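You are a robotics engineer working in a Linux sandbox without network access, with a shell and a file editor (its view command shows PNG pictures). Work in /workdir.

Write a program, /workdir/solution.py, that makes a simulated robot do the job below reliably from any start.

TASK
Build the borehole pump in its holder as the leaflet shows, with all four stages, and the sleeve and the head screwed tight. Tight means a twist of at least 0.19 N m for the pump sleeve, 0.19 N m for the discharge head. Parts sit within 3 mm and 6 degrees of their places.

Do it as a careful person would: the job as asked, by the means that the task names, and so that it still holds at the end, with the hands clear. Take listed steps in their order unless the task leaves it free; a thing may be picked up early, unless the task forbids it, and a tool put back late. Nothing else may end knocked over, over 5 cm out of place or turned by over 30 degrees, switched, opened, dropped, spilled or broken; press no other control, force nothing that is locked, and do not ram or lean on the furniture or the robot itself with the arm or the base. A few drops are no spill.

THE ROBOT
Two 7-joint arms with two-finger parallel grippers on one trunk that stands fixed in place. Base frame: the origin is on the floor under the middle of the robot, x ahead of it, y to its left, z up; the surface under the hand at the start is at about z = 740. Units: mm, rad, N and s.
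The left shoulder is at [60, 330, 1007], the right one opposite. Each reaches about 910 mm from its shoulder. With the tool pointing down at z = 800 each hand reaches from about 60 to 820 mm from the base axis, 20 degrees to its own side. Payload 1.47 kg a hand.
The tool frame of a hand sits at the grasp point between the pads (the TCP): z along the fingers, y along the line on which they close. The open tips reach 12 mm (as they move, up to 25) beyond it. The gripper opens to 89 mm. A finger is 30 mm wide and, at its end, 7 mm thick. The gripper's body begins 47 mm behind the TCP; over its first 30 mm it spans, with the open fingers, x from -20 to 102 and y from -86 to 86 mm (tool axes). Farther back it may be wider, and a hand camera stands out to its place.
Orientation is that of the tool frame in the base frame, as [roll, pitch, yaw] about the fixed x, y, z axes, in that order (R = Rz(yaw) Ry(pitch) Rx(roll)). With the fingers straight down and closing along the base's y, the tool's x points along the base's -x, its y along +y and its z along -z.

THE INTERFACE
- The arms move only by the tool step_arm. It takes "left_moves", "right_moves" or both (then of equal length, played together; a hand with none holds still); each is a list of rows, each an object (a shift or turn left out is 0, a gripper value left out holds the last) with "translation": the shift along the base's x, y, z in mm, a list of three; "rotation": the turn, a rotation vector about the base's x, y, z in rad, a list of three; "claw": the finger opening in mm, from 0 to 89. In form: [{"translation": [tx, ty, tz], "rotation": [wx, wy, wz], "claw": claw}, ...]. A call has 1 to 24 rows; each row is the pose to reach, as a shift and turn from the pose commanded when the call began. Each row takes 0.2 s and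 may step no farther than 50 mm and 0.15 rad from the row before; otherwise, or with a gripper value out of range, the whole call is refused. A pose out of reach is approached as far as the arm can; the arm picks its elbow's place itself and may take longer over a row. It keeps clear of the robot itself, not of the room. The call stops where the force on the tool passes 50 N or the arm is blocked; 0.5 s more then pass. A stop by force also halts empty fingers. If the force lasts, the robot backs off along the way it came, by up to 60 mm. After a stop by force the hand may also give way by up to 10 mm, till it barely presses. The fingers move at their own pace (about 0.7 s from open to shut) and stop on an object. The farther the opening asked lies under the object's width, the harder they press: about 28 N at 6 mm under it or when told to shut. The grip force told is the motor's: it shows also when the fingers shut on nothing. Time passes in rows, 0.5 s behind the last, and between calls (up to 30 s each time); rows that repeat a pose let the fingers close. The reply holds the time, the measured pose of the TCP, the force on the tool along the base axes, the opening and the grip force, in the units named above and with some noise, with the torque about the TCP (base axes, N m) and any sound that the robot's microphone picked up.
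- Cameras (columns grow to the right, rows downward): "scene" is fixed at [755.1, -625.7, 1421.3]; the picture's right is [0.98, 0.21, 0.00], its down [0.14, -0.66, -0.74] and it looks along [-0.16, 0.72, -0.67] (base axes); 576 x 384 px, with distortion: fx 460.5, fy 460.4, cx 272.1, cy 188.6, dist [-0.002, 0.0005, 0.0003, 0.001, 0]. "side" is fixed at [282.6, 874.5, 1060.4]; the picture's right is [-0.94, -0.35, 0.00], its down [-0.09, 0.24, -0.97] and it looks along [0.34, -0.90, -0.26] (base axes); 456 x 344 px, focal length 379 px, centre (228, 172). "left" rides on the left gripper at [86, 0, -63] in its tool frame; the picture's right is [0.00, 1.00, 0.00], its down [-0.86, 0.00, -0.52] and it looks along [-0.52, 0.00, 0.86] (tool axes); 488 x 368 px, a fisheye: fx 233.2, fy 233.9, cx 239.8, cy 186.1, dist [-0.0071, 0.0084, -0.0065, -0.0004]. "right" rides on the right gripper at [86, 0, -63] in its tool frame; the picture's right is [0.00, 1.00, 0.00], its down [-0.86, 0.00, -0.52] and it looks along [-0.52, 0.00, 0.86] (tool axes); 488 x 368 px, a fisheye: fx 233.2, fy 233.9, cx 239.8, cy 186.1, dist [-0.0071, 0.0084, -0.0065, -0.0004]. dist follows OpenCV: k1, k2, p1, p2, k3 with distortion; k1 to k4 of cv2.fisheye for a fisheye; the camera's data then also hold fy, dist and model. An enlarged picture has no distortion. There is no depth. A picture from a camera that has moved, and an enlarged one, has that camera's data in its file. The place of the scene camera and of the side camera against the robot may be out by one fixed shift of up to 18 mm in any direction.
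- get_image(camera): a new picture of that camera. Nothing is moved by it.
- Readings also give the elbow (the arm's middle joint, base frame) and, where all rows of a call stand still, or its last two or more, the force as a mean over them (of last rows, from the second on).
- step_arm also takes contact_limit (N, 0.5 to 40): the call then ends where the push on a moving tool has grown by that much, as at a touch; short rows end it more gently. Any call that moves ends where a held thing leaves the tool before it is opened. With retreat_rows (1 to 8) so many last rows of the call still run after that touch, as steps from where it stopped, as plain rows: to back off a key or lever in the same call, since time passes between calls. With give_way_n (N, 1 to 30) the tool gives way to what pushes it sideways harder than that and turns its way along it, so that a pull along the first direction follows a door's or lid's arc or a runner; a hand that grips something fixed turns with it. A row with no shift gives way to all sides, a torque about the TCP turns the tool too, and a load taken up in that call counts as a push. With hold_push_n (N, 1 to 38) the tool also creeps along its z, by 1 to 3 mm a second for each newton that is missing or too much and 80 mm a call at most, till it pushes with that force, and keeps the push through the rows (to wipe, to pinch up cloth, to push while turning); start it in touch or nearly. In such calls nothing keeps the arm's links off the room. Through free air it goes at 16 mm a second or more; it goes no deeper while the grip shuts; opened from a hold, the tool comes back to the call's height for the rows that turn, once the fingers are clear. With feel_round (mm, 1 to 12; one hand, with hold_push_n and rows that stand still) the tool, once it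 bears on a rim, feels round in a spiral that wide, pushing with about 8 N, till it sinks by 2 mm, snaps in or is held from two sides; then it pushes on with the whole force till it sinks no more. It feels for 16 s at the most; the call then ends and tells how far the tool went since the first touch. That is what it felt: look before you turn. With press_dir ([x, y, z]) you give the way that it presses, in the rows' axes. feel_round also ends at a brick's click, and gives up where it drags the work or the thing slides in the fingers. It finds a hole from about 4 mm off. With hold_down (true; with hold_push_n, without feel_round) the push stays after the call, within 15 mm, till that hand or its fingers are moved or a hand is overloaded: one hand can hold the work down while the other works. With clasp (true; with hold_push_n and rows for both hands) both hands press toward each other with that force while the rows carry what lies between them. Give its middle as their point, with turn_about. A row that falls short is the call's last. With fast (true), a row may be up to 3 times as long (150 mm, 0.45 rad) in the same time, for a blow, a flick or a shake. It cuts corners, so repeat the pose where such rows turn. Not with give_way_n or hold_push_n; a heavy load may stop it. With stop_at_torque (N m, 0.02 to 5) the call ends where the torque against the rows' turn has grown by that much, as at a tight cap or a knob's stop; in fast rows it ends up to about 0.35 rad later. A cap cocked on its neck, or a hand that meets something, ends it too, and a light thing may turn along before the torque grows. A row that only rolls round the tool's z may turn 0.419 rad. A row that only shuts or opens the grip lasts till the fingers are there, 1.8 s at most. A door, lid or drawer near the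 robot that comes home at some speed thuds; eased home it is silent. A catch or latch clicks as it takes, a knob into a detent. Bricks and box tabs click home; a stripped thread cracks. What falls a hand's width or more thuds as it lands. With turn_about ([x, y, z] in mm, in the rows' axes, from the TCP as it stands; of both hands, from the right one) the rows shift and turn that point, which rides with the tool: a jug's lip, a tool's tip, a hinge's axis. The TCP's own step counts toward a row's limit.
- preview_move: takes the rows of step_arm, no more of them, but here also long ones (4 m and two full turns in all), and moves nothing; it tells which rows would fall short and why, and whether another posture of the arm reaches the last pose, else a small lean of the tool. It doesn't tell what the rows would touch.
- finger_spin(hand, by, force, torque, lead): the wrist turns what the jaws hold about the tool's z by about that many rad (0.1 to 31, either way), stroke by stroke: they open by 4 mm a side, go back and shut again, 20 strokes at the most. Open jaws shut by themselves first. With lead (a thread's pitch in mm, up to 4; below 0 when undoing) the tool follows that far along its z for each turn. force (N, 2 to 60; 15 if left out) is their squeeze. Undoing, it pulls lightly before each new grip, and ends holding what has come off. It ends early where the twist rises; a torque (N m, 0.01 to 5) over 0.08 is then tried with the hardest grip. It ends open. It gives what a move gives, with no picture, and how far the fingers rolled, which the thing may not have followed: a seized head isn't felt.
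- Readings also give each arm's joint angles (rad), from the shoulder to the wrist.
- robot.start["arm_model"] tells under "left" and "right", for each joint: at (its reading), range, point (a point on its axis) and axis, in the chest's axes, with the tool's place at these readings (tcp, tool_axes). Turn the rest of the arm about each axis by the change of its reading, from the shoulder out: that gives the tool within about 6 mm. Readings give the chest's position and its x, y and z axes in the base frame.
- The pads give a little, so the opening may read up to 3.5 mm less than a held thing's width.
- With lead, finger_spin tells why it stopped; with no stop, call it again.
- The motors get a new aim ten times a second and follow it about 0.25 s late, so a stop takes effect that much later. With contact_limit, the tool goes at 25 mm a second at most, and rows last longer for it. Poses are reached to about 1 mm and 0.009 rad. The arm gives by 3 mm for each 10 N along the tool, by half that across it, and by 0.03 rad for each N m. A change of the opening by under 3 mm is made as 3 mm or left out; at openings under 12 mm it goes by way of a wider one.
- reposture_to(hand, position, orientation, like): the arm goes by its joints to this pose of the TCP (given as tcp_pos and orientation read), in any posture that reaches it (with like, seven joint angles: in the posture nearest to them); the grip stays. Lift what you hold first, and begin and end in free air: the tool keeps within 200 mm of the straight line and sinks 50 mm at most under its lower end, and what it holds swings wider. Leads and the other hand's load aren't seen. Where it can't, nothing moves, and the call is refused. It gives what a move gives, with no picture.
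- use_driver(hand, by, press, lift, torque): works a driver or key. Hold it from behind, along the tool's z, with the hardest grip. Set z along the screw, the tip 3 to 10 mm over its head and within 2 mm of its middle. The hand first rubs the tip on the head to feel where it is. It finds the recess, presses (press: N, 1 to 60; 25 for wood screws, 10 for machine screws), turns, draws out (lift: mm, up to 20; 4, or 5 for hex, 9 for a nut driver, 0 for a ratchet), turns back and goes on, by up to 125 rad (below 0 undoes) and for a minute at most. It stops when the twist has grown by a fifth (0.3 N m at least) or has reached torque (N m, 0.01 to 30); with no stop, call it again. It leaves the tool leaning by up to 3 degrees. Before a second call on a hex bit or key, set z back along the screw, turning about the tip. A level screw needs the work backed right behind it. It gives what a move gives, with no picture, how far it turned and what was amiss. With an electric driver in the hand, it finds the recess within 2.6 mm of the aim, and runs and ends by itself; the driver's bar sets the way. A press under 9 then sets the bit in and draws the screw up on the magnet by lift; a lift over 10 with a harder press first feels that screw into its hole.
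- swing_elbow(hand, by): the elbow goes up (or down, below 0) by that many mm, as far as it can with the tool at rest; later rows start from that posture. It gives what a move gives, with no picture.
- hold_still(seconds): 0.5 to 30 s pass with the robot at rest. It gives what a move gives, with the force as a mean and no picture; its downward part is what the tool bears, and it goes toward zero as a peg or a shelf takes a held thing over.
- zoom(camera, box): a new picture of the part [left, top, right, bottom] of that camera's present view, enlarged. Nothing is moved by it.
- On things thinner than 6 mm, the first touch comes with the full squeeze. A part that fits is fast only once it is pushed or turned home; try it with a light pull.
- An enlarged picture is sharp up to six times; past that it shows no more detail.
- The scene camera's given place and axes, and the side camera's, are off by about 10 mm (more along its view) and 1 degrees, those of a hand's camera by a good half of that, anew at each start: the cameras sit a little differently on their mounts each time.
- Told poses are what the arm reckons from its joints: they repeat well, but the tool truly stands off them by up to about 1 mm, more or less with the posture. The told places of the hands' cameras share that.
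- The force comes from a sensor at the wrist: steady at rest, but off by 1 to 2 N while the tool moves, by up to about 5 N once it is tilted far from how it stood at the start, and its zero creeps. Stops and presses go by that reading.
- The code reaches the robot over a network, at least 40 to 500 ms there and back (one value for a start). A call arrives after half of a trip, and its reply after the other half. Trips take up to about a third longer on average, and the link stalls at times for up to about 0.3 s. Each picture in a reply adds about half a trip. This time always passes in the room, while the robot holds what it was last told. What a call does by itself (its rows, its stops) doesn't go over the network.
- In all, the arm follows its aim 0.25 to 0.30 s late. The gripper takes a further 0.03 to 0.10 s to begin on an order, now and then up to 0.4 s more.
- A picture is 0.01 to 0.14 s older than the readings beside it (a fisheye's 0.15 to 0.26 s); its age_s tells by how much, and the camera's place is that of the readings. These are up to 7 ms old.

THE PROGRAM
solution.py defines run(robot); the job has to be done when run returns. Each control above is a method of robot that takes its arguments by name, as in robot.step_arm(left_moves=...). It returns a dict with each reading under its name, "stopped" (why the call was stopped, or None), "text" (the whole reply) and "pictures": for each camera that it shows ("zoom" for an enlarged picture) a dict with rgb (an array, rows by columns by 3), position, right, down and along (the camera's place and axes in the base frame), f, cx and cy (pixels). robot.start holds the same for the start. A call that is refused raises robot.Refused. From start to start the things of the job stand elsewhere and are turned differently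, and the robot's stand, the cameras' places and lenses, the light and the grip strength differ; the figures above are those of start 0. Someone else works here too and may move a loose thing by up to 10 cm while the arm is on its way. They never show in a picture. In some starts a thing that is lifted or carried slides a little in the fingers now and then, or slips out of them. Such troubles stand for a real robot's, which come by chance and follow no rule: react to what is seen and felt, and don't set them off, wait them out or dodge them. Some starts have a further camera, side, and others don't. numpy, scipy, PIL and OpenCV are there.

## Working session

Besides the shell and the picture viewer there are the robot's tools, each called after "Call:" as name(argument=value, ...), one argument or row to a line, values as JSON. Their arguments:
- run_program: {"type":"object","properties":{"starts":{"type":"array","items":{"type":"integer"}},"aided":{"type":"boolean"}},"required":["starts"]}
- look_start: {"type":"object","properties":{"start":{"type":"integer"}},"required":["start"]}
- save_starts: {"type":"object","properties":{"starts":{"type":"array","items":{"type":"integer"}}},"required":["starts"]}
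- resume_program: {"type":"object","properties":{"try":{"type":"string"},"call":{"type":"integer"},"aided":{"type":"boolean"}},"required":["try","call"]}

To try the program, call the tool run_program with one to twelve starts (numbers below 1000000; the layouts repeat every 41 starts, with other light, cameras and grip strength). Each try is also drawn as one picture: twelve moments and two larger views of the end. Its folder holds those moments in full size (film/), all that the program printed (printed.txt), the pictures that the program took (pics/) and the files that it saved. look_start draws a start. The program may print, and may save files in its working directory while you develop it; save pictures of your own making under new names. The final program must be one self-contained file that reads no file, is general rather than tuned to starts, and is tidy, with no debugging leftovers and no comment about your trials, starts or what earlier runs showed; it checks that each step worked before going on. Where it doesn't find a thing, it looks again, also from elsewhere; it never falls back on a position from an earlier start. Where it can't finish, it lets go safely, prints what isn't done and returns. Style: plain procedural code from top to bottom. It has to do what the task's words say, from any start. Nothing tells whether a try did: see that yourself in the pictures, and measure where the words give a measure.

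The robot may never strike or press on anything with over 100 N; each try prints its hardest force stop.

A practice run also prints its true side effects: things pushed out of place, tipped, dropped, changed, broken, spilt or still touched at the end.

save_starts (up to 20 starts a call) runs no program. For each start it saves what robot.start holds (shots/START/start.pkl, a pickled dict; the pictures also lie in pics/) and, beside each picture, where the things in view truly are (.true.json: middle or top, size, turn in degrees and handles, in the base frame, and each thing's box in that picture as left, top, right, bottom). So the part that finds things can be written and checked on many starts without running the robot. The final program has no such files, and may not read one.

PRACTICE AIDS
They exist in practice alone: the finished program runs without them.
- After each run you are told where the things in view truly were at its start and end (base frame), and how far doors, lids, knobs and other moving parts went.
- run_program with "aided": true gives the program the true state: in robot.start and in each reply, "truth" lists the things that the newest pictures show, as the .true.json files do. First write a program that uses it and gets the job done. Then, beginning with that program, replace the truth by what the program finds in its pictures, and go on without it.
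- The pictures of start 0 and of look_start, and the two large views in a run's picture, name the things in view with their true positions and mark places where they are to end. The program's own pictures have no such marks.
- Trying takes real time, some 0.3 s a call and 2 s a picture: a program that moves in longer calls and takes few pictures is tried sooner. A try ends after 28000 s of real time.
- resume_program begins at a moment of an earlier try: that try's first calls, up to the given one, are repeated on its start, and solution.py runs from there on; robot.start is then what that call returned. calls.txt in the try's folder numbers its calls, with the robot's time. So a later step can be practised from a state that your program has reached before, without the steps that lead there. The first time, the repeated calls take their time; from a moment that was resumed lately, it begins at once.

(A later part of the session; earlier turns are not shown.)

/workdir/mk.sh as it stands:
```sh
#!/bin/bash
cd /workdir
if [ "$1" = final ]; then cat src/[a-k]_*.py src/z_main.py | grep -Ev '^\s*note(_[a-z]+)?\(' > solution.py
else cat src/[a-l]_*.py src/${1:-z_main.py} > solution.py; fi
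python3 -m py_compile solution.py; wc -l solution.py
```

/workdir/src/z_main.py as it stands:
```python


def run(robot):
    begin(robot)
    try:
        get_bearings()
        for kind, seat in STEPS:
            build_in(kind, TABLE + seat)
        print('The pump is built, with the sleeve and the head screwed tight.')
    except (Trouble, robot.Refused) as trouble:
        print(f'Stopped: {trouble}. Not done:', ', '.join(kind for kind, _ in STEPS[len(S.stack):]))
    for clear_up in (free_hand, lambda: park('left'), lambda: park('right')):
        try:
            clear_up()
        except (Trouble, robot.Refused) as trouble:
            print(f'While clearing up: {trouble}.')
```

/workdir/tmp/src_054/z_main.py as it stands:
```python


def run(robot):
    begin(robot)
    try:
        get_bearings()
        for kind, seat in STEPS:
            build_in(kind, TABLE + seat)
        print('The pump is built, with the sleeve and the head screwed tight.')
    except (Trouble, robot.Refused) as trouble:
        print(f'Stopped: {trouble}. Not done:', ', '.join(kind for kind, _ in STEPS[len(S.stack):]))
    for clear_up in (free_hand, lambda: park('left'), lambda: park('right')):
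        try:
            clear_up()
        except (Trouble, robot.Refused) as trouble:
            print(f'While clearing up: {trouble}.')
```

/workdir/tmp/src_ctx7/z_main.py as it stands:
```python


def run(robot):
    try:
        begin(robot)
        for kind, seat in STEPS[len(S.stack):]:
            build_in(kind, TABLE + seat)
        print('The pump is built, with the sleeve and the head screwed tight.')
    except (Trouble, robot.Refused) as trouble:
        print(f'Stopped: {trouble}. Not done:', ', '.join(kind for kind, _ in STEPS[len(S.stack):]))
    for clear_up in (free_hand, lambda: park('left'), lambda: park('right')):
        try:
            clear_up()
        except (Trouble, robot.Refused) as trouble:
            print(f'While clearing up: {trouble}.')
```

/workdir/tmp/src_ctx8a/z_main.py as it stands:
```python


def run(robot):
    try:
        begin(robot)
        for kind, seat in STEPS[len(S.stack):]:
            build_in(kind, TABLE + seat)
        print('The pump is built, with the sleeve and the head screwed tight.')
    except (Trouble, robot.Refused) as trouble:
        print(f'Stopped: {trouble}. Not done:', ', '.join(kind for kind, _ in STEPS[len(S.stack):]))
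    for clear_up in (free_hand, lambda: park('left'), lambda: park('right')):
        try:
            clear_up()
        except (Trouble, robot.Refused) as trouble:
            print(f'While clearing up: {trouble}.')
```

```bash
cd /workdir; cat src/g_plan.py src/i_stand.py
```

```text
# ---------------------------------------------------------------- choosing poses

def tip(opening):
    """How far the finger tips reach beyond the TCP."""
    return np.sqrt(55 ** 2 - (opening / 2 - 9.03) ** 2) - 30.04


def gripper(opening):
    """Points on the hand, in the tool's axes."""
    points = [(x, side * (opening / 2 + out), tip(opening) - back) for x in (-15, -5, 5, 15) for side in (1, -1)
              for out, back in ((0, 0), (7, 0), (13, 10), (14, 25), (20, 43), (31, 60), (42, 76))]
    points += [(x, y, -47) for x in (-22, 0, 22) for y in range(-52, 53, 13)]
    points += [(x, 0, -47) for x in range(-16, 105, 8)]
    points += [(x, y, z) for x in (-35, 35) for y in range(-52, 53, 13) for z in (-60, -90)]
    points += [(x, y, z) for x in range(44, 105, 15) for y in (-14, 0, 14) for z in (-56, -88)]
    points += [(-57, y, z) for y in (-17, 0, 17) for z in (-92, -115, -135)]
    return np.vstack([points] + [ring(48, z) for z in (-120, -170, -220, -270)])


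def room(points, ignored=()):
    """How far points are from everything known on the table."""
    things = [other for other in [S.holder, S.leaflet] + S.stack + S.parts if other]
    return np.min([gap(other, points) for other in things if not any(other is part for part in ignored)]
                  + [np.full(points.shape[:-1], 999)], 0)


def effort(hand, places, rots, opening, ignored=(), back=80):
    """What it costs to bring the tool to these poses along its own axis (infinite: it cannot)."""
    places, rots = np.reshape(places, (-1, 3)), np.reshape(rots, (-1, 3, 3))
    cost, openings = np.zeros(len(places)), np.broadcast_to(opening, len(places))
    for way in sorted({back, 0}, reverse=True):
        joints, strain = posture(hand, places - way * rots[:, :, 2], rots)
        elbows, wrists = chain(hand, joints)[3][:, 3:5].transpose(1, 0, 2)
        clear = room(np.linspace(wrists, elbows, 8)).min(0)
        cost = np.maximum(cost, strain + np.where(clear < 70, np.inf, np.maximum(110 - clear, 0) / 15))
    robot = np.vstack([np.linspace(shoulder(OTHER[hand]), parking(OTHER[hand]), 4), S.chest - [60, 0, 0]])
    near = np.linalg.norm((np.stack([wrists, places])[:, :, None] - robot)[..., :2], axis=-1).min((0, 2))
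    cost += np.maximum(330 - near, 0) / 25
    for spot in S.barred[hand]:
        cost += 5 * (np.linalg.norm((places - WRIST * rots[:, :, 2] - spot)[:, :2], axis=1) < 70)
    for i in np.flatnonzero(np.isfinite(cost)):
        points = places[i] + gripper(openings[i]) @ rots[i].T
        clear = room(np.vstack([points - way * rots[i][:, 2] for way in (0, back / 4, back / 2, back)]), ignored).min()
        cost[i] += max(0, 14 - clear) ** 2 / 40 if clear > 1.5 and points[:, 2].min() > TABLE + 0.5 else np.inf
    return cost


def view_from(target, sides, slopes, distance, radius):
    """Looks at a target from the easiest of these sides; a slope is the angle from straight above."""
    options = []
    for hand, slope in product(HANDS, slopes):
        out, poses = bearing(hand, target), []
        for side in sides:
            ray = np.sin(slope) * heading(side) + np.cos(slope) * UP
            if room(target + np.arange(40, distance, 10)[:, None] * ray, S.parts).min() < 15:
                continue
            for lean in (0, 0.3, 0.6, 0.9):
                for yaw in np.pi + np.arange(-4, 5) * 0.5:
                    rot = turn(lean * heading(out - np.pi / 2)) @ aim(out + yaw)
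                    off = np.linalg.norm(ray - rot @ [np.sin(0.4), 0, -np.cos(0.4)])
                    if off < 0.4:
                        poses.append((target + distance * ray - rot @ CAMERA_PLACE, rot, off + lean / 3))
        if poses:
            places, rots, costs = zip(*poses)
            costs = effort(hand, places, rots, 89, back=0) + costs + 0.3 * arrived(hand, parking(hand), 10)
            best = costs.argmin()
            options.append((costs[best] + 4 * abs(slope - slopes[0]), hand, places[best], rots[best]))
    cost, hand, place, rot = min(options, key=lambda option: option[0], default=[np.inf] * 4)
    if not np.isfinite(cost):
        return None
    travel(hand, place, rot, 89)
    return look(hand, target, radius)


def free_spots():
    """Places on the table with room round them that the arm next to the pump reaches, the roomiest first."""
    spots = np.array([(x, y, TABLE) for x in range(390, 661, 30) for y in range(-330, 451, 30)], float)
    spots = spots[np.linalg.norm((spots - shoulder(nearer_hand(S.holder.place)))[:, :2], axis=1) < 620]
    clear = np.minimum(room(spots + 8 * UP), room(spots + 50 * UP))
    return spots[np.argsort(-np.minimum(clear, 140), kind='stable')[:40:2]]


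# ---------------------------------------------------------------- looking round

def sweep(nudge=0.0):
    """Pictures of the whole table, by hand."""
    views = {hand: [] for hand in HANDS}
    for hand, rows in (('left', (440, 190)), ('right', (-320, -60))):
        for y, columns in zip(rows, ((0, 1), (1, 0))):
            for far in columns:
                target, rot = np.array([460 + 275 * far, y + nudge, TABLE]), aim(np.pi, 0.52 * far)
                travel(hand, viewpoint(target, rot, 0.28, 390), rot)
                views[hand].append(look(hand, target, 215))
    return views


def calibrate(hand):
    """Learns how the hand's camera sits from four views of the holder."""
    target, out = S.holder.place + 8 * UP, bearing(hand, S.holder.place)
    views = []
    fingers(hand, 89)
    for yaw, slant, distance in ((1.7, 0.55, 305), (np.pi, 0.55, 300), (np.pi, 0.05, 400), (-1.7, 0.55, 305)):
        rot = turn(0.3 * heading(out - np.pi / 2)) @ aim(out + yaw)
        travel(hand, viewpoint(target, rot, slant, distance), rot)
        views.append(look(hand, target, 105))
    fingers(hand, 50)
    tcp, rot = pose(hand)
    mount, holder, matches = fit_mount(views, S.holder, look(hand, tcp + 12 * rot[:, 2], 52), finger_edges(tcp, rot))
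    note('mount', hand, mount * [1, 1, 1, 100, 100, 100], holder.place, np.array(matches))
    if np.mean(matches[:-1]) < 0.6 or matches[-1] < 0.55:
        raise Trouble('the holder is not seen clearly')
    S.mount[hand], S.holder = mount, holder


def get_bearings():
    """Finds the holder, the leaflet and the parts, and sets the cameras right."""
    for nudge in (0, 60, -60):
        views = sweep(nudge)
        S.holder = find_holder(views['left'] + views['right'])
        try:
            if S.holder is None:
                raise Trouble('the holder is not found')
            calibrate('right')
            calibrate('left')
        except Trouble as trouble:
            print(trouble)
            continue
        views = [corrected(view, S.mount[hand]) for hand in HANDS for view in views[hand]]
        S.leaflet = find_leaflet(views)
        S.parts = find_parts(views, missing())
        if missing():
            take_stock()
        return
    raise Trouble('the holder is not found')


def missing():
    """The kinds of the parts that are neither built in nor known on the table."""
    kinds = [kind for kind, _ in STEPS[len(S.stack):]]
    for part in S.parts:
        kinds.remove(part.kind)
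    return kinds


def nearer_hand(place):
    return min(HANDS, key=lambda hand: np.linalg.norm(place - shoulder(hand)))


def side_views(target, slopes, distance, radius):
    """Views of a target from its left and from its right, as far as the arms reach."""
    out = bearing(nearer_hand(target), target)
    views = [view_from(target, out + side * np.array([1.3, 1.8, 2.3, 2.7]), slopes, distance, radius)
             for side in (1, -1)]
    return [view for view in views if view]


def study(kind, middle, lift=0):
    """The part of this kind near a point, however it lies about lift over the table; None if there is none."""
    views = side_views(middle, (0.6, 0.35), 290, 130 if kind in ('body', 'sleeve') else 75)
    views = [dict(view, edges=view['edges'] * without(view, [S.leaflet])['free']) for view in views]
    return fit_pose(kind, middle, views, lift) if views else None


def still_there(part, views):
    """False if views show the part's place and the part is not on it."""
    scores = [result[0] for result in [likeness(part, view, 4) for view in views] if result]
    return max(scores, default=1) > 0.3


def take_stock(place=None):
    """Brings the list of parts up to date: round a place and then, while one is missing, all over the table."""
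    for nudge in (0, 40, -40)[place is None:]:
        if nudge:
            views = sum(sweep(nudge).values(), [])
        else:
            target = np.array([*place[:2], TABLE])
            sides = bearing(nearer_hand(target), target) + np.arange(12) * np.pi / 6
            views = [view for view in [view_from(target, sides, (0, 0.25, 0.5), 370, 190)] if view]
        open_views = [without(view, S.stack) for view in views]
        S.parts = [part for part in S.parts if still_there(part, open_views)]
        note('missing', nudge, missing())
        S.arrow_read &= 'sleeve' not in missing()
        for kind in dict.fromkeys(missing() if views else []):
            for middle in strays(views, kind)[:missing().count(kind) + 1]:
                if kind in missing() and room(middle) > 0:
                    S.parts += [part for part in [study(kind, middle)] if part and room(middle_of(part)) > 0]
        if not missing():
            return


def search(kind):
    """The parts of a kind. If none is known, a fallen part that may hide one is moved and the table looked over."""
    if not any(part.kind == kind for part in S.parts):
        fallen = [part for part in S.parts if part.kind != 'sleeve' and not upright(part)]
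        if not (fallen and move_away(fallen[0])):
            take_stock()
    parts = [part for part in S.parts if part.kind == kind]
    if not parts:
        raise Trouble(f'the {kind} is not found')
    return parts


def find_anew(part):
    """Forgets where a part was thought to be, and looks round for it."""
    S.parts = [other for other in S.parts if other is not part]
    take_stock(middle_of(part))


def confirm(part, view):
    """Fits a part on the table to a close view; if it is not there, looks round for it."""
    points, tangents = edges_of(part, view)
    offsets = shifts(9, 0.6)
    matches = edge_match(view, points + offsets[:, None], tangents)
    middle, lying = middle_of(part), abs(part.rot[2, 2]) < 0.9

    def moved(numbers):
        rot = turn([0, 0, numbers[2] * lying])
        return rot, middle - rot @ middle + [*numbers[:2], 0]

    def sights(numbers):
        rot, shift = moved(numbers)
        return [(view, points @ rot.T + shift, tangents @ rot.T)]
    numbers = refine(sights, offsets[matches.argmax()], [1, 1, 0.03], (2.5, 1.5, 0.8, 0.5)[1 - lying:])
    note('locate', part.kind, matches.max(), edge_match(*sights(numbers)[0]), numbers)
    if edge_match(*sights(numbers)[0]) < 0.38:
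        find_anew(part)
        raise Trouble(f'the {part.kind} is no longer where it was')
    rot, shift = moved(numbers)
    part.place, part.rot = rot @ part.place + shift, rot @ part.rot


def mark_scores(part, view, groups, yaws):
    """How well the near ones of the part's marks, groups of lines, lie on the picture's edges at each turn."""
    scores, shares = np.zeros(len(yaws)), np.linspace(0.1, 0.9, 10)[:, None, None]
    for (i, yaw), group in product(enumerate(yaws), groups):
        lines = np.array(group) @ (part.rot @ turn([0, 0, yaw])).T
        near = lines.sum(1)[:, :2] @ (view['eye'] - part.place)[:2] > 0
        starts, ways = lines[near, 0], lines[near, 1] - lines[near, 0]
        scores[i] += edge_match(view, part.place + starts + shares * ways, ways / 20).mean()
    note('yaw', part.kind, np.degrees(yaws[scores.argmax()]), scores.max(), np.median(scores))
    return scores + np.roll(scores, 1) + np.roll(scores, -1)


def read_turn(body):
    """Looks at the body and turns its axes: x along the flats of its foot, toward a corner of its shaft."""
    shaft = [[5.77 * heading(k * np.pi / 3) + z * UP for z in (52, 122)] for k in range(6)]
    ribs = [[23.6 * heading((k + 0.5) * np.pi / 2 + side) + z * UP for z in (13, 30)]
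            for k in range(4) for side in (-0.106, 0.106)]
    flats = [[(-18, y, 0), (18, y, 0)] for y in (-22, 22)]
    flats += [[(x, y, 0), (x, y, 8)] for x in (-18.1, 18.1) for y in (-22, 22)]
    yaws, scores = np.arange(0, np.pi, 0.02), []
    for view in side_views(body.place + 45 * UP, (0.85, 0.6), 270, 80):
        confirm(body, view)
        scores.append(mark_scores(body, view, (shaft, ribs, flats), yaws))
    if not scores:
        raise Trouble('the body is out of reach')
    body.rot = body.rot @ turn([0, 0, yaws[sum(scores).argmax()]])


def bore_turn(hand, impeller):
    """The impeller's axes, from a close view of its hexagon bore: x toward a corner of it."""
    top = impeller.place + 19 * impeller.rot[:, 2]
    view = look(hand, top, 20)
    normals = np.repeat([heading((k + 0.5) * np.pi / 3) for k in range(6)], 9, 0)
    tangents = np.cross(UP, normals)
    points = 5.3 * normals + np.tile(np.linspace(-2.4, 2.4, 9), 6)[:, None] * tangents

    def sights(numbers):
        rot = impeller.rot @ turn([0, 0, numbers[2]])
        return [(view, top + [*numbers[:2], 0] + points @ rot.T, tangents @ rot.T)]
    offsets = shifts(3, 0.2)
    matches, yaw = max([(edge_match(view, sight[1] + offsets[:, None], sight[2]), yaw)
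                        for yaw in np.arange(0, np.pi / 3, 0.04) for sight in sights([0, 0, yaw])],
                       key=lambda found: found[0].max())
    numbers = refine(sights, [*offsets[matches.argmax(), :2], yaw], [0.5, 0.5, 0.05], (0.3, 0.2))
    note('bore', matches.max(), offsets[matches.argmax()], np.degrees(yaw), numbers[:2], np.degrees(numbers[2]))
    note_bore(view, impeller, numbers)
    return impeller.rot @ turn([0, 0, numbers[2]])


# ---------------------------------------------------------------- standing parts up

def label_end(sleeve, view):
    """Above 0 if the label is seen near the sleeve's top, below 0 if near its foot, else 0."""
    level = np.log(sample(view['rgb'], project(view, wall(sleeve, view))).mean(2) + 20)
    printed = np.abs(np.diff(level, axis=1)) > 0.15
    surplus = printed[:, -24:].mean() - printed[:, :24].mean()
    note('label', surplus)
    return surplus * (abs(surplus) > 0.025)


def read_arrow(sleeve):
    """Looks round the sleeve for its label and turns the sleeve's axes the way of the arrow."""
    if abs(sleeve.rot[2, 2]) > 0.9:
        sides, slopes = np.arange(5) * 0.8 * np.pi, (0.9, 0.7)
    else:
        sides, slopes = np.arctan2(*sleeve.rot[1::-1, 2]) + np.array([1.57, -1.57]), (0.9, 0.7, 0.5, 0.25, 0)
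    for side in sides:
        view = view_from(middle_of(sleeve), side + np.array([-0.4, 0, 0.4]), slopes, 280, 90)
        if view is None:
            continue
        confirm(sleeve, view)
        end = label_end(sleeve, view)
        if end < 0:
            vars(sleeve).update(vars(reversed_(sleeve)))
        if end:
            S.arrow_read = True
            return


def cross_grips(kind):
    """Grips across a part at any tilt against its axis, in the part's axes, the hand on its -x side.

    Each tells whether it lets the part be set down standing, and whether lying."""
    lying, grips = resting(kind, [0, 0], leaning(0, LYING[kind])), []
    for side, tilt, (band, width), aside, depth in product((0, np.pi), np.arange(16) * 0.2, BANDS[kind],
                                                           (-11, -6, 0, 6, 11), (3, 8, 14)):
        rot = turn([0, -tilt, 0]) @ aim(side)
        place = band * UP - rot @ [aside, 0, tip(width) - depth]
        points = place + gripper(width + 2) @ rot.T
        stands = points[:, 2].min() > -6 and tilt < (1.45 if side else 0.85)
        lies = (lying.place + points @ lying.rot.T)[:, 2].min() > TABLE + 1 and abs(tilt - LYING[kind]) < 1.1
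        if (stands or lies or side and tilt > 2.7) and gap(thing(kind, [0, 0, 0]), points).min() > 0.3:
            cost = (abs(aside) + 14 - depth) / 12 + (max(tilt - 0.8, 0) if stands else 3 if lies else 8)
            grips.append(SimpleNamespace(cost=cost, style=(side, width), width=width, tilt=tilt, place=place,
                                         rot=rot, points=points, stands=stands, lies=lies))
    styles = {grip.style for grip in grips if grip.stands and grip.lies}
    return sorted([grip for grip in grips if grip.stands or grip.style in styles], key=lambda grip: grip.cost)


def plan_across(part, grips):
    """The cost, the hand, the grip and the part's axes that suit it, for the easiest of these grips."""
    options = {}
    for spin in range(30):
        axes = part.rot @ turn([0, 0, spin * np.pi / 15])
        for grip in grips:
            if (spin, grip.style, grip.tilt) not in options and axes[2] @ grip.rot[:, 2] < -0.4:
                points = part.place + grip.points @ axes.T
                if points[:, 2].min() > TABLE + 1 and gap(S.holder, points).min() > 3:
                    options[spin, grip.style, grip.tilt] = grip, axes
    options = list(options.values())
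    if not options:
        return np.inf, None, grips[0], None
    rots = np.array([axes @ grip.rot for grip, axes in options])
    places = [part.place + axes @ grip.place for grip, axes in options]
    openings = [grip.width + 14 for grip, _ in options]
    costs = [grip.cost for grip, _ in options] + 1.5 * np.abs(rots[:, 2, 1]) + 2 * (1 + rots[:, 2, 2])
    costs = np.array([effort(hand, places, rots, openings, [part]) + costs for hand in HANDS])
    hand, best = np.unravel_index(costs.argmin(), costs.shape)
    return costs.min(), HANDS[hand], *options[best]


def stand_up(part):
    """Stands up a part that lies, leans or is upside down. Returns False if no grip is to be had on it.

    Where the first grip does not allow it, the part is laid down and the loosened fingers pivot round it;
    where it does not allow that either, the part is only tipped onto its side, for the next go."""
    grips = cross_grips(part.kind)
    cost, hand, grip, axes = plan_across(part, grips)
    note('across', part.kind, cost, hand, grip.style, grip.tilt, grip.stands, grip.lies)
    if not np.isfinite(cost):
        return False
    part.rot = axes
    take(hand, part, (part.place + axes @ grip.place, axes @ grip.rot), grip.width)
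    if grip.lies and not grip.stands:
        grip = min([other for other in grips if other.stands and other.lies and other.style == grip.style],
                   key=lambda other: other.cost + abs(other.tilt - LYING[part.kind] / 2))
        part = put_down(leaning(0, LYING[part.kind]), (grip.place, grip.rot))
        place = part.place + part.rot @ grip.place
        line(hand, place, part.rot @ grip.rot, touch=8)
        close_on(hand, part, place, grip.width)
    part = set_aside(leaning(0, 0 if grip.stands else grip.tilt - 1))
    if part.kind != 'sleeve' or not grip.stands:
        find_anew(part)
    return True
```

```bash
cd /workdir; ./mk.sh final; awk 'length>120' solution.py; grep -nE "note|pickle|open\(|truth" solution.py; python3 -m pyflakes solution.py 2>&1 | head; md5sum solution.py; cp solution.py tmp/final_v11a.py
```

```text
1589 solution.py
python3.13: No module named pyflakes
407392d8458bb10563f03796866ec178  solution.py
```

Call:
run_program(
  starts=[100031,100032,100033,100034,100035,100036,100037,100038,100039,100040],
)

```text
start 100031: the program ran to its end; ended at 829 s after 519 calls; force stops 0; side effects: none; picture: runs/067_start100031/film.png
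truly, at the start (base frame, mm): inlet body middle [597.0, 207.0, 813.0], turned 179.0 degrees; inlet screen middle [648.0, 111.0, 752.0], turned 179.0 degrees; stage impeller middle [645.0, 369.0, 749.0], turned -141.0 degrees; stage diffuser middle [608.0, -69.0, 750.0], turned 122.0 degrees; stage impeller middle [681.0, 294.0, 749.0], turned -65.0 degrees; stage diffuser middle [475.0, -58.0, 750.0], turned -180.0 degrees; stage impeller middle [476.0, 43.0, 749.0], turned -167.0 degrees; stage diffuser middle [668.0, -178.0, 750.0], turned 132.0 degrees; stage impeller middle [564.0, 312.0, 749.0], turned -65.0 degrees; stage diffuser middle [563.0, -253.0, 750.0], turned 146.0 degrees; bearing spider middle [457.0, 245.0, 748.0], turned 177.0 degrees; flanged shaft bush middle [495.0, 302.0, 752.0], turned 131.0 degrees; valve seat middle [521.0, -139.0, 749.0], turned 154.0 degrees; valve poppet middle [891.0, -103.0, 754.0], turned -116.0 degrees; pump sleeve middle [405.0, -289.0, 769.0], turned -3.0 degrees; discharge head middle [706.0, 11.0, 762.0], turned -143.0 degrees
truly, at the end (base frame, mm): inlet body middle [571.0, 80.0, 821.0], turned 90.0 degrees; inlet screen middle [571.0, 80.0, 770.0], turned 47.0 degrees; stage impeller middle [571.0, 80.0, 823.0], turned -28.0 degrees; stage diffuser middle [570.0, 80.0, 804.0], turned -136.0 degrees; stage impeller middle [571.0, 80.0, 863.0], turned 35.0 degrees; stage diffuser middle [571.0, 79.0, 844.0], turned -74.0 degrees; stage impeller middle [571.0, 80.0, 803.0], turned -150.0 degrees; stage diffuser middle [571.0, 80.0, 864.0], turned -107.0 degrees; stage impeller middle [571.0, 80.0, 843.0], turned 30.0 degrees; stage diffuser middle [571.0, 80.0, 824.0], turned -78.0 degrees; bearing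 spider middle [571.0, 80.0, 882.0], turned -107.0 degrees; flanged shaft bush middle [571.0, 80.0, 886.0], turned -151.0 degrees; valve seat middle [571.0, 79.0, 899.0], turned -102.0 degrees; valve poppet middle [943.0, -73.0, 754.0], turned -111.0 degrees; pump sleeve middle [405.0, -289.0, 769.0], turned -3.0 degrees; discharge head middle [706.0, 11.0, 762.0], turned -143.0 degrees
Trying again: the poppet was not gripped.
Trying again: there is no way to grip the poppet.
Trying again: there is no way to grip the poppet.
Trying again: there is no way to grip the poppet.
Trying again: there is no way to grip the poppet.
Trying again: there is no way to grip the poppet.
Trying again: there is no way to grip the poppet.
Trying again: there is no way to grip the poppet.
Trying again: there is no way to grip the poppet.
Trying again: there is no way to grip the poppet.
Stopped: the poppet could not be built in. Not done: poppet, sleeve, head

start 100032: the program ran to its end; ended at 1124 s after 495 calls; force stops 0; side effects: none; picture: runs/067_start100032/film.png
truly, at the start (base frame, mm): inlet body middle [684.0, 174.0, 813.0], turned -124.0 degrees; inlet screen middle [600.0, 289.0, 752.0], turned -124.0 degrees; stage impeller middle [720.0, 377.0, 749.0], turned 111.0 degrees; stage diffuser middle [502.0, -169.0, 750.0], turned -45.0 degrees; stage impeller middle [486.0, 94.0, 749.0], turned 171.0 degrees; stage diffuser middle [588.0, -174.0, 750.0], turned 6.0 degrees; stage impeller middle [578.0, 187.0, 749.0], turned -154.0 degrees; stage diffuser middle [512.0, -75.0, 750.0], turned 94.0 degrees; stage impeller middle [467.0, 438.0, 749.0], turned 82.0 degrees; stage diffuser middle [474.0, 191.0, 750.0], turned -18.0 degrees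; bearing spider middle [585.0, 414.0, 748.0], turned 128.0 degrees; flanged shaft bush middle [514.0, 317.0, 752.0], turned -90.0 degrees; valve seat middle [612.0, -72.0, 749.0], turned 75.0 degrees; valve poppet middle [654.0, 85.0, 754.0], turned -51.0 degrees; pump sleeve middle [780.0, -115.0, 769.0], turned 27.0 degrees; discharge head middle [604.0, -285.0, 762.0], turned 69.0 degrees
truly, at the end (base frame, mm): inlet body middle [570.0, 80.0, 821.0], turned -89.0 degrees; inlet screen middle [570.0, 80.0, 770.0], turned -137.0 degrees; stage impeller middle [570.0, 80.0, 843.0], turned -149.0 degrees; stage diffuser middle [570.0, 80.0, 844.0], turned 80.0 degrees; stage impeller middle [570.0, 80.0, 803.0], turned 152.0 degrees; stage diffuser middle [571.0, 80.0, 824.0], turned 127.0 degrees; stage impeller middle [570.0, 80.0, 823.0], turned 91.0 degrees; stage diffuser middle [570.0, 79.0, 804.0], turned -161.0 degrees; stage impeller middle [570.0, 80.0, 863.0], turned 92.0 degrees; stage diffuser middle [570.0, 80.0, 864.0], turned 74.0 degrees; bearing spider middle [570.0, 80.0, 882.0], turned -173.0 degrees; flanged shaft bush middle [570.0, 80.0, 886.0], turned -17.0 degrees; valve seat middle [570.0, 80.0, 899.0], turned -177.0 degrees; valve poppet middle [570.0, 81.0, 915.0], turned -50.0 degrees; pump sleeve middle [570.0, 80.0, 850.0], turned -41.0 degrees; discharge head middle [570.0, 80.0, 932.0], turned 44.0 degrees
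Trying again: the impeller slipped out of the fingers.
The pump is built, with the sleeve and the head screwed tight.

start 100033: the program ran to its end; ended at 1230 s after 553 calls; force stops 0; side effects: none; picture: runs/067_start100033/film.png
truly, at the start (base frame, mm): inlet body middle [721.0, 158.0, 813.0], turned 3.0 degrees; inlet screen middle [442.0, -104.0, 752.0], turned -170.0 degrees; stage impeller middle [643.0, -32.0, 749.0], turned -176.0 degrees; stage diffuser middle [540.0, -164.0, 750.0], turned 23.0 degrees; stage impeller middle [354.0, 104.0, 749.0], turned 123.0 degrees; stage diffuser middle [554.0, -260.0, 750.0], turned 44.0 degrees; stage impeller middle [389.0, 17.0, 749.0], turned 147.0 degrees; stage diffuser middle [429.0, -249.0, 750.0], turned 107.0 degrees; stage impeller middle [724.0, 13.0, 749.0], turned 85.0 degrees; stage diffuser middle [883.0, -161.0, 750.0], turned 11.0 degrees; bearing spider middle [601.0, 120.0, 748.0], turned 143.0 degrees; flanged shaft bush middle [521.0, 318.0, 752.0], turned 39.0 degrees; valve seat middle [666.0, -142.0, 749.0], turned 8.0 degrees; valve poppet middle [618.0, -331.0, 754.0], turned 62.0 degrees; pump sleeve middle [754.0, -146.0, 769.0], turned -6.0 degrees; discharge head middle [347.0, -159.0, 762.0], turned -76.0 degrees
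truly, at the end (base frame, mm): inlet body middle [570.0, -20.0, 821.0], turned -89.0 degrees; inlet screen middle [570.0, -19.0, 770.0], turned 177.0 degrees; stage impeller middle [570.0, -20.0, 803.0], turned 151.0 degrees; stage diffuser middle [570.0, -19.0, 804.0], turned 127.0 degrees; stage impeller middle [570.0, -20.0, 823.0], turned -149.0 degrees; stage diffuser middle [570.0, -20.0, 824.0], turned 166.0 degrees; stage impeller middle [570.0, -20.0, 843.0], turned -148.0 degrees; stage diffuser middle [570.0, -20.0, 844.0], turned 77.0 degrees; stage impeller middle [570.0, -20.0, 863.0], turned 92.0 degrees; stage diffuser middle [570.0, -19.0, 864.0], turned 44.0 degrees; bearing spider middle [570.0, -19.0, 882.0], turned -127.0 degrees; flanged shaft bush middle [570.0, -20.0, 886.0], turned 99.0 degrees; valve seat middle [570.0, -20.0, 899.0], turned 107.0 degrees; valve poppet middle [570.0, -19.0, 915.0], turned -9.0 degrees; pump sleeve middle [570.0, -20.0, 850.0], turned 30.0 degrees; discharge head middle [570.0, -20.0, 932.0], turned 47.0 degrees
Trying again: the diffuser was not gripped.
Trying again: the head is caught on the pump.
Trying again: the head does not come tight.
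The pump is built, with the sleeve and the head screwed tight.

start 100034: the program ran to its end; ended at 901 s after 481 calls; force stops 0; side effects: none; picture: runs/067_start100034/film.png
truly, at the start (base frame, mm): inlet body middle [593.0, -157.0, 813.0], turned 62.0 degrees; inlet screen middle [686.0, 346.0, 752.0], turned -152.0 degrees; stage impeller middle [542.0, 232.0, 749.0], turned 78.0 degrees; stage diffuser middle [749.0, 170.0, 750.0], turned -141.0 degrees; stage impeller middle [742.0, 434.0, 749.0], turned 178.0 degrees; stage diffuser middle [431.0, -200.0, 750.0], turned -162.0 degrees; stage impeller middle [436.0, -38.0, 749.0], turned 137.0 degrees; stage diffuser middle [627.0, 134.0, 750.0], turned -118.0 degrees; stage impeller middle [761.0, 65.0, 749.0], turned -87.0 degrees; stage diffuser middle [541.0, -385.0, 750.0], turned 75.0 degrees; bearing spider middle [519.0, 351.0, 748.0], turned -71.0 degrees; flanged shaft bush middle [509.0, 80.0, 752.0], turned 120.0 degrees; valve seat middle [546.0, -31.0, 749.0], turned 51.0 degrees; valve poppet middle [565.0, -239.0, 754.0], turned -132.0 degrees; pump sleeve middle [753.0, -199.0, 769.0], turned 155.0 degrees; discharge head middle [878.0, -133.0, 762.0], turned -174.0 degrees
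truly, at the end (base frame, mm): inlet body middle [620.0, 29.0, 821.0], turned 90.0 degrees; inlet screen middle [620.0, 29.0, 770.0], turned 176.0 degrees; stage impeller middle [620.0, 29.0, 803.0], turned 151.0 degrees; stage diffuser middle [620.0, 29.0, 864.0], turned -80.0 degrees; stage impeller middle [620.0, 29.0, 823.0], turned -90.0 degrees; stage diffuser middle [620.0, 29.0, 844.0], turned -161.0 degrees; stage impeller middle [620.0, 29.0, 843.0], turned -150.0 degrees; stage diffuser middle [620.0, 29.0, 804.0], turned 118.0 degrees; stage impeller middle [620.0, 29.0, 863.0], turned -30.0 degrees; stage diffuser middle [620.0, 29.0, 824.0], turned -150.0 degrees; bearing spider middle [620.0, 29.0, 882.0], turned -11.0 degrees; flanged shaft bush middle [620.0, 29.0, 886.0], turned -138.0 degrees; valve seat middle [620.0, 29.0, 899.0], turned 21.0 degrees; valve poppet middle [620.0, 30.0, 915.0], turned -8.0 degrees; pump sleeve middle [620.0, 29.0, 850.0], turned -33.0 degrees; discharge head middle [620.0, 29.0, 932.0], turned 173.0 degrees
The pump is built, with the sleeve and the head screwed tight.

start 100035: the program ran to its end; ended at 1091 s after 512 calls; force stops 0; side effects: none; picture: runs/067_start100035/film.png
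truly, at the start (base frame, mm): inlet body middle [560.0, 187.0, 813.0], turned -98.0 degrees; inlet screen middle [680.0, 168.0, 752.0], turned -62.0 degrees; stage impeller middle [578.0, 460.0, 749.0], turned -113.0 degrees; stage diffuser middle [720.0, -121.0, 750.0], turned -5.0 degrees; stage impeller middle [684.0, 404.0, 749.0], turned -97.0 degrees; stage diffuser middle [457.0, -52.0, 750.0], turned -57.0 degrees; stage impeller middle [677.0, -16.0, 749.0], turned -60.0 degrees; stage diffuser middle [383.0, 147.0, 750.0], turned 13.0 degrees; stage impeller middle [438.0, 232.0, 749.0], turned 25.0 degrees; stage diffuser middle [472.0, 60.0, 750.0], turned -165.0 degrees; bearing spider middle [324.0, 254.0, 748.0], turned 29.0 degrees; flanged shaft bush middle [587.0, 276.0, 752.0], turned -30.0 degrees; valve seat middle [598.0, -112.0, 749.0], turned 3.0 degrees; valve poppet middle [682.0, -283.0, 754.0], turned -136.0 degrees; pump sleeve middle [441.0, -335.0, 769.0], turned -42.0 degrees; discharge head middle [587.0, -27.0, 762.0], turned 6.0 degrees
truly, at the end (base frame, mm): inlet body middle [570.0, 80.0, 821.0], turned -91.0 degrees; inlet screen middle [571.0, 80.0, 770.0], turned -177.0 degrees; stage impeller middle [570.0, 80.0, 803.0], turned -91.0 degrees; stage diffuser middle [570.0, 80.0, 844.0], turned 116.0 degrees; stage impeller middle [570.0, 80.0, 843.0], turned -31.0 degrees; stage diffuser middle [570.0, 80.0, 824.0], turned 45.0 degrees; stage impeller middle [570.0, 80.0, 823.0], turned 29.0 degrees; stage diffuser middle [570.0, 80.0, 864.0], turned 86.0 degrees; stage impeller middle [570.0, 80.0, 863.0], turned 89.0 degrees; stage diffuser middle [570.0, 80.0, 804.0], turned -69.0 degrees; bearing spider middle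 [570.0, 80.0, 882.0], turned 90.0 degrees; flanged shaft bush middle [570.0, 80.0, 886.0], turned 37.0 degrees; valve seat middle [570.0, 80.0, 899.0], turned 117.0 degrees; valve poppet middle [569.0, 80.0, 915.0], turned 0.0 degrees; pump sleeve middle [570.0, 80.0, 850.0], turned -31.0 degrees; discharge head middle [570.0, 80.0, 932.0], turned 64.0 degrees
Trying again: the spider slipped out of the fingers.
The pump is built, with the sleeve and the head screwed tight.

start 100036: the program ran to its end; ended at 1136 s after 526 calls; force stops 0; side effects: none; picture: runs/067_start100036/film.png
truly, at the start (base frame, mm): inlet body middle [639.0, 97.0, 813.0], turned 99.0 degrees; inlet screen middle [344.0, 247.0, 752.0], turned 85.0 degrees; stage impeller middle [458.0, 94.0, 749.0], turned 63.0 degrees; stage diffuser middle [682.0, -17.0, 750.0], turned 28.0 degrees; stage impeller middle [372.0, 112.0, 749.0], turned 80.0 degrees; stage diffuser middle [782.0, -104.0, 750.0], turned 46.0 degrees; stage impeller middle [705.0, 212.0, 749.0], turned 132.0 degrees; stage diffuser middle [494.0, -14.0, 750.0], turned -148.0 degrees; stage impeller middle [541.0, 222.0, 749.0], turned -121.0 degrees; stage diffuser middle [806.0, -206.0, 750.0], turned 113.0 degrees; bearing spider middle [676.0, 361.0, 748.0], turned 56.0 degrees; flanged shaft bush middle [412.0, 32.0, 752.0], turned 34.0 degrees; valve seat middle [636.0, -238.0, 749.0], turned 101.0 degrees; valve poppet middle [479.0, -237.0, 754.0], turned 26.0 degrees; pump sleeve middle [610.0, -127.0, 769.0], turned -82.0 degrees; discharge head middle [396.0, -37.0, 762.0], turned 175.0 degrees
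truly, at the end (base frame, mm): inlet body middle [570.0, 29.0, 821.0], turned 92.0 degrees; inlet screen middle [570.0, 30.0, 770.0], turned -121.0 degrees; stage impeller middle [570.0, 29.0, 803.0], turned 152.0 degrees; stage diffuser middle [570.0, 29.0, 824.0], turned 137.0 degrees; stage impeller middle [570.0, 29.0, 863.0], turned 151.0 degrees; stage diffuser middle [570.0, 30.0, 844.0], turned 77.0 degrees; stage impeller middle [570.0, 30.0, 823.0], turned -148.0 degrees; stage diffuser middle [570.0, 29.0, 804.0], turned -172.0 degrees; stage impeller middle [570.0, 30.0, 843.0], turned -28.0 degrees; stage diffuser middle [571.0, 29.0, 864.0], turned 160.0 degrees; bearing spider middle [570.0, 29.0, 882.0], turned 64.0 degrees; flanged shaft bush middle [570.0, 29.0, 886.0], turned 135.0 degrees; valve seat middle [570.0, 29.0, 899.0], turned -137.0 degrees; valve poppet middle [570.0, 29.0, 915.0], turned 146.0 degrees; pump sleeve middle [570.0, 29.0, 850.0], turned -28.0 degrees; discharge head middle [570.0, 29.0, 932.0], turned -64.0 degrees
Trying again: the screen was not gripped.
Trying again: the spider slipped out of the fingers.
The pump is built, with the sleeve and the head screwed tight.

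start 100037: the program ran to its end; ended at 906 s after 472 calls; force stops 0; side effects: none; picture: runs/067_start100037/film.png
truly, at the start (base frame, mm): inlet body middle [473.0, 254.0, 813.0], turned 141.0 degrees; inlet screen middle [474.0, 141.0, 752.0], turned -96.0 degrees; stage impeller middle [392.0, -98.0, 749.0], turned 159.0 degrees; stage diffuser middle [488.0, -406.0, 750.0], turned -18.0 degrees; stage impeller middle [562.0, 81.0, 749.0], turned 90.0 degrees; stage diffuser middle [794.0, -151.0, 750.0], turned -140.0 degrees; stage impeller middle [676.0, 214.0, 749.0], turned 54.0 degrees; stage diffuser middle [554.0, -117.0, 750.0], turned -95.0 degrees; stage impeller middle [568.0, 140.0, 749.0], turned 11.0 degrees; stage diffuser middle [645.0, -26.0, 750.0], turned 21.0 degrees; bearing spider middle [712.0, 54.0, 748.0], turned -79.0 degrees; flanged shaft bush middle [603.0, 400.0, 752.0], turned -46.0 degrees; valve seat middle [753.0, -367.0, 749.0], turned -17.0 degrees; valve poppet middle [487.0, -186.0, 754.0], turned 120.0 degrees; pump sleeve middle [694.0, -239.0, 769.0], turned 88.0 degrees; discharge head middle [612.0, -406.0, 762.0], turned 71.0 degrees
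truly, at the end (base frame, mm): inlet body middle [570.0, -20.0, 821.0], turned 92.0 degrees; inlet screen middle [570.0, -20.0, 770.0], turned -108.0 degrees; stage impeller middle [570.0, -20.0, 863.0], turned -89.0 degrees; stage diffuser middle [569.0, -20.0, 844.0], turned 119.0 degrees; stage impeller middle [570.0, -20.0, 803.0], turned 32.0 degrees; stage diffuser middle [570.0, -20.0, 864.0], turned -109.0 degrees; stage impeller middle [570.0, -20.0, 823.0], turned 152.0 degrees; stage diffuser middle [570.0, -20.0, 824.0], turned -31.0 degrees; stage impeller middle [570.0, -20.0, 843.0], turned 92.0 degrees; stage diffuser middle [570.0, -19.0, 804.0], turned -6.0 degrees; bearing spider middle [570.0, -20.0, 882.0], turned 13.0 degrees; flanged shaft bush middle [570.0, -20.0, 886.0], turned 16.0 degrees; valve seat middle [570.0, -20.0, 899.0], turned -14.0 degrees; valve poppet middle [570.0, -20.0, 915.0], turned -133.0 degrees; pump sleeve middle [570.0, -20.0, 850.0], turned 32.0 degrees; discharge head middle [570.0, -20.0, 932.0], turned -152.0 degrees
The pump is built, with the sleeve and the head screwed tight.

start 100038: the program ran to its end; ended at 1209 s after 605 calls; force stops 0; side effects: none; picture: runs/067_start100038/film.png
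truly, at the start (base frame, mm): inlet body middle [386.0, 114.0, 813.0], turned -1.0 degrees; inlet screen middle [464.0, 274.0, 752.0], turned -81.0 degrees; stage impeller middle [319.0, 286.0, 749.0], turned 176.0 degrees; stage diffuser middle [717.0, 74.0, 750.0], turned -83.0 degrees; stage impeller middle [449.0, 404.0, 749.0], turned 120.0 degrees; stage diffuser middle [639.0, -195.0, 750.0], turned 171.0 degrees; stage impeller middle [608.0, 394.0, 749.0], turned 73.0 degrees; stage diffuser middle [792.0, -43.0, 750.0], turned 93.0 degrees; stage impeller middle [333.0, 466.0, 749.0], turned -59.0 degrees; stage diffuser middle [477.0, 106.0, 750.0], turned -45.0 degrees; bearing spider middle [577.0, 520.0, 748.0], turned 135.0 degrees; flanged shaft bush middle [686.0, 194.0, 752.0], turned -40.0 degrees; valve seat middle [404.0, -260.0, 749.0], turned 160.0 degrees; valve poppet middle [505.0, -236.0, 754.0], turned 24.0 degrees; pump sleeve middle [529.0, 7.0, 769.0], turned -73.0 degrees; discharge head middle [469.0, -102.0, 762.0], turned 116.0 degrees
truly, at the end (base frame, mm): inlet body middle [570.0, 130.0, 821.0], turned -88.0 degrees; inlet screen middle [570.0, 130.0, 770.0], turned -93.0 degrees; stage impeller middle [570.0, 130.0, 863.0], turned 30.0 degrees; stage diffuser middle [570.0, 130.0, 844.0], turned -6.0 degrees; stage impeller middle [570.0, 130.0, 823.0], turned 93.0 degrees; stage diffuser middle [571.0, 130.0, 824.0], turned -82.0 degrees; stage impeller middle [570.0, 130.0, 803.0], turned 152.0 degrees; stage diffuser middle [570.0, 130.0, 864.0], turned 162.0 degrees; stage impeller middle [570.0, 130.0, 843.0], turned 152.0 degrees; stage diffuser middle [570.0, 130.0, 804.0], turned -51.0 degrees; bearing spider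 middle [570.0, 130.0, 882.0], turned -162.0 degrees; flanged shaft bush middle [570.0, 130.0, 886.0], turned -137.0 degrees; valve seat middle [570.0, 130.0, 899.0], turned -78.0 degrees; valve poppet middle [570.0, 130.0, 915.0], turned 129.0 degrees; pump sleeve middle [570.0, 130.0, 850.0], turned -36.0 degrees; discharge head middle [570.0, 130.0, 932.0], turned -121.0 degrees
Trying again: the impeller slipped out of the fingers.
Trying again: the bush slipped out of the fingers.
The pump is built, with the sleeve and the head screwed tight.

start 100039: the program ran to its end; ended at 1025 s after 569 calls; force stops 0; side effects: none; picture: runs/067_start100039/film.png
truly, at the start (base frame, mm): inlet body middle [659.0, 158.0, 813.0], turned 165.0 degrees; inlet screen middle [658.0, 483.0, 752.0], turned 78.0 degrees; stage impeller middle [648.0, 259.0, 749.0], turned -113.0 degrees; stage diffuser middle [369.0, 172.0, 750.0], turned 62.0 degrees; stage impeller middle [479.0, 139.0, 749.0], turned -26.0 degrees; stage diffuser middle [331.0, 6.0, 750.0], turned -72.0 degrees; stage impeller middle [777.0, 112.0, 749.0], turned -99.0 degrees; stage diffuser middle [637.0, 58.0, 750.0], turned -28.0 degrees; stage impeller middle [386.0, 550.0, 749.0], turned 178.0 degrees; stage diffuser middle [627.0, -208.0, 750.0], turned -96.0 degrees; bearing spider middle [402.0, 276.0, 748.0], turned -171.0 degrees; flanged shaft bush middle [532.0, 317.0, 752.0], turned 42.0 degrees; valve seat middle [550.0, -115.0, 749.0], turned -112.0 degrees; valve poppet middle [472.0, -73.0, 754.0], turned 73.0 degrees; pump sleeve middle [764.0, -52.0, 769.0], turned 118.0 degrees; discharge head middle [456.0, 32.0, 762.0], turned 70.0 degrees
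truly, at the end (base frame, mm): inlet body middle [570.0, 179.0, 821.0], turned 89.0 degrees; inlet screen middle [570.0, 179.0, 770.0], turned 26.0 degrees; stage impeller middle [570.0, 179.0, 823.0], turned -151.0 degrees; stage diffuser middle [570.0, 179.0, 844.0], turned 164.0 degrees; stage impeller middle [570.0, 179.0, 803.0], turned 29.0 degrees; stage diffuser middle [570.0, 179.0, 824.0], turned 56.0 degrees; stage impeller middle [570.0, 179.0, 863.0], turned -151.0 degrees; stage diffuser middle [570.0, 179.0, 804.0], turned 77.0 degrees; stage impeller middle [570.0, 179.0, 843.0], turned -151.0 degrees; stage diffuser middle [570.0, 179.0, 864.0], turned 8.0 degrees; bearing spider middle [571.0, 179.0, 882.0], turned -96.0 degrees; flanged shaft bush middle [570.0, 179.0, 886.0], turned 116.0 degrees; valve seat middle [571.0, 180.0, 899.0], turned 8.0 degrees; valve poppet middle [571.0, 180.0, 915.0], turned -167.0 degrees; pump sleeve middle [570.0, 179.0, 850.0], turned 17.0 degrees; discharge head middle [570.0, 179.0, 932.0], turned 172.0 degrees
Trying again: the screen was not gripped.
Trying again: the sleeve is no longer where it was.
Trying again: the head is caught on the pump.
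The pump is built, with the sleeve and the head screwed tight.

start 100040: the program ran to its end; ended at 945 s after 499 calls; force stops 0; side effects: none; picture: runs/067_start100040/film.png
truly, at the start (base frame, mm): inlet body middle [701.0, 270.0, 813.0], turned 64.0 degrees; inlet screen middle [574.0, -56.0, 752.0], turned 141.0 degrees; stage impeller middle [376.0, 201.0, 749.0], turned 68.0 degrees; stage diffuser middle [437.0, -4.0, 750.0], turned 56.0 degrees; stage impeller middle [456.0, 169.0, 749.0], turned 44.0 degrees; stage diffuser middle [564.0, -151.0, 750.0], turned 159.0 degrees; stage impeller middle [542.0, 386.0, 749.0], turned -54.0 degrees; stage diffuser middle [438.0, -147.0, 750.0], turned -41.0 degrees; stage impeller middle [680.0, 414.0, 749.0], turned -106.0 degrees; stage diffuser middle [708.0, 6.0, 750.0], turned -106.0 degrees; bearing spider middle [547.0, 211.0, 748.0], turned 155.0 degrees; flanged shaft bush middle [645.0, -38.0, 752.0], turned -169.0 degrees; valve seat middle [686.0, -134.0, 749.0], turned 7.0 degrees; valve poppet middle [470.0, -245.0, 754.0], turned 154.0 degrees; pump sleeve middle [871.0, -116.0, 769.0], turned 19.0 degrees; discharge head middle [588.0, -287.0, 762.0], turned -83.0 degrees
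truly, at the end (base frame, mm): inlet body middle [570.0, 80.0, 821.0], turned 92.0 degrees; inlet screen middle [570.0, 81.0, 770.0], turned -7.0 degrees; stage impeller middle [570.0, 80.0, 863.0], turned 152.0 degrees; stage diffuser middle [570.0, 80.0, 844.0], turned 162.0 degrees; stage impeller middle [570.0, 80.0, 843.0], turned 152.0 degrees; stage diffuser middle [569.0, 80.0, 804.0], turned -78.0 degrees; stage impeller middle [570.0, 80.0, 823.0], turned 31.0 degrees; stage diffuser middle [570.0, 80.0, 824.0], turned 83.0 degrees; stage impeller middle [570.0, 80.0, 803.0], turned -31.0 degrees; stage diffuser middle [570.0, 80.0, 864.0], turned -45.0 degrees; bearing spider middle [570.0, 80.0, 882.0], turned -130.0 degrees; flanged shaft bush middle [570.0, 80.0, 886.0], turned -54.0 degrees; valve seat middle [570.0, 80.0, 899.0], turned 124.0 degrees; valve poppet middle [570.0, 80.0, 915.0], turned -67.0 degrees; pump sleeve middle [570.0, 80.0, 850.0], turned -63.0 degrees; discharge head middle [570.0, 80.0, 932.0], turned 52.0 degrees
The pump is built, with the sleeve and the head screwed tight.
```

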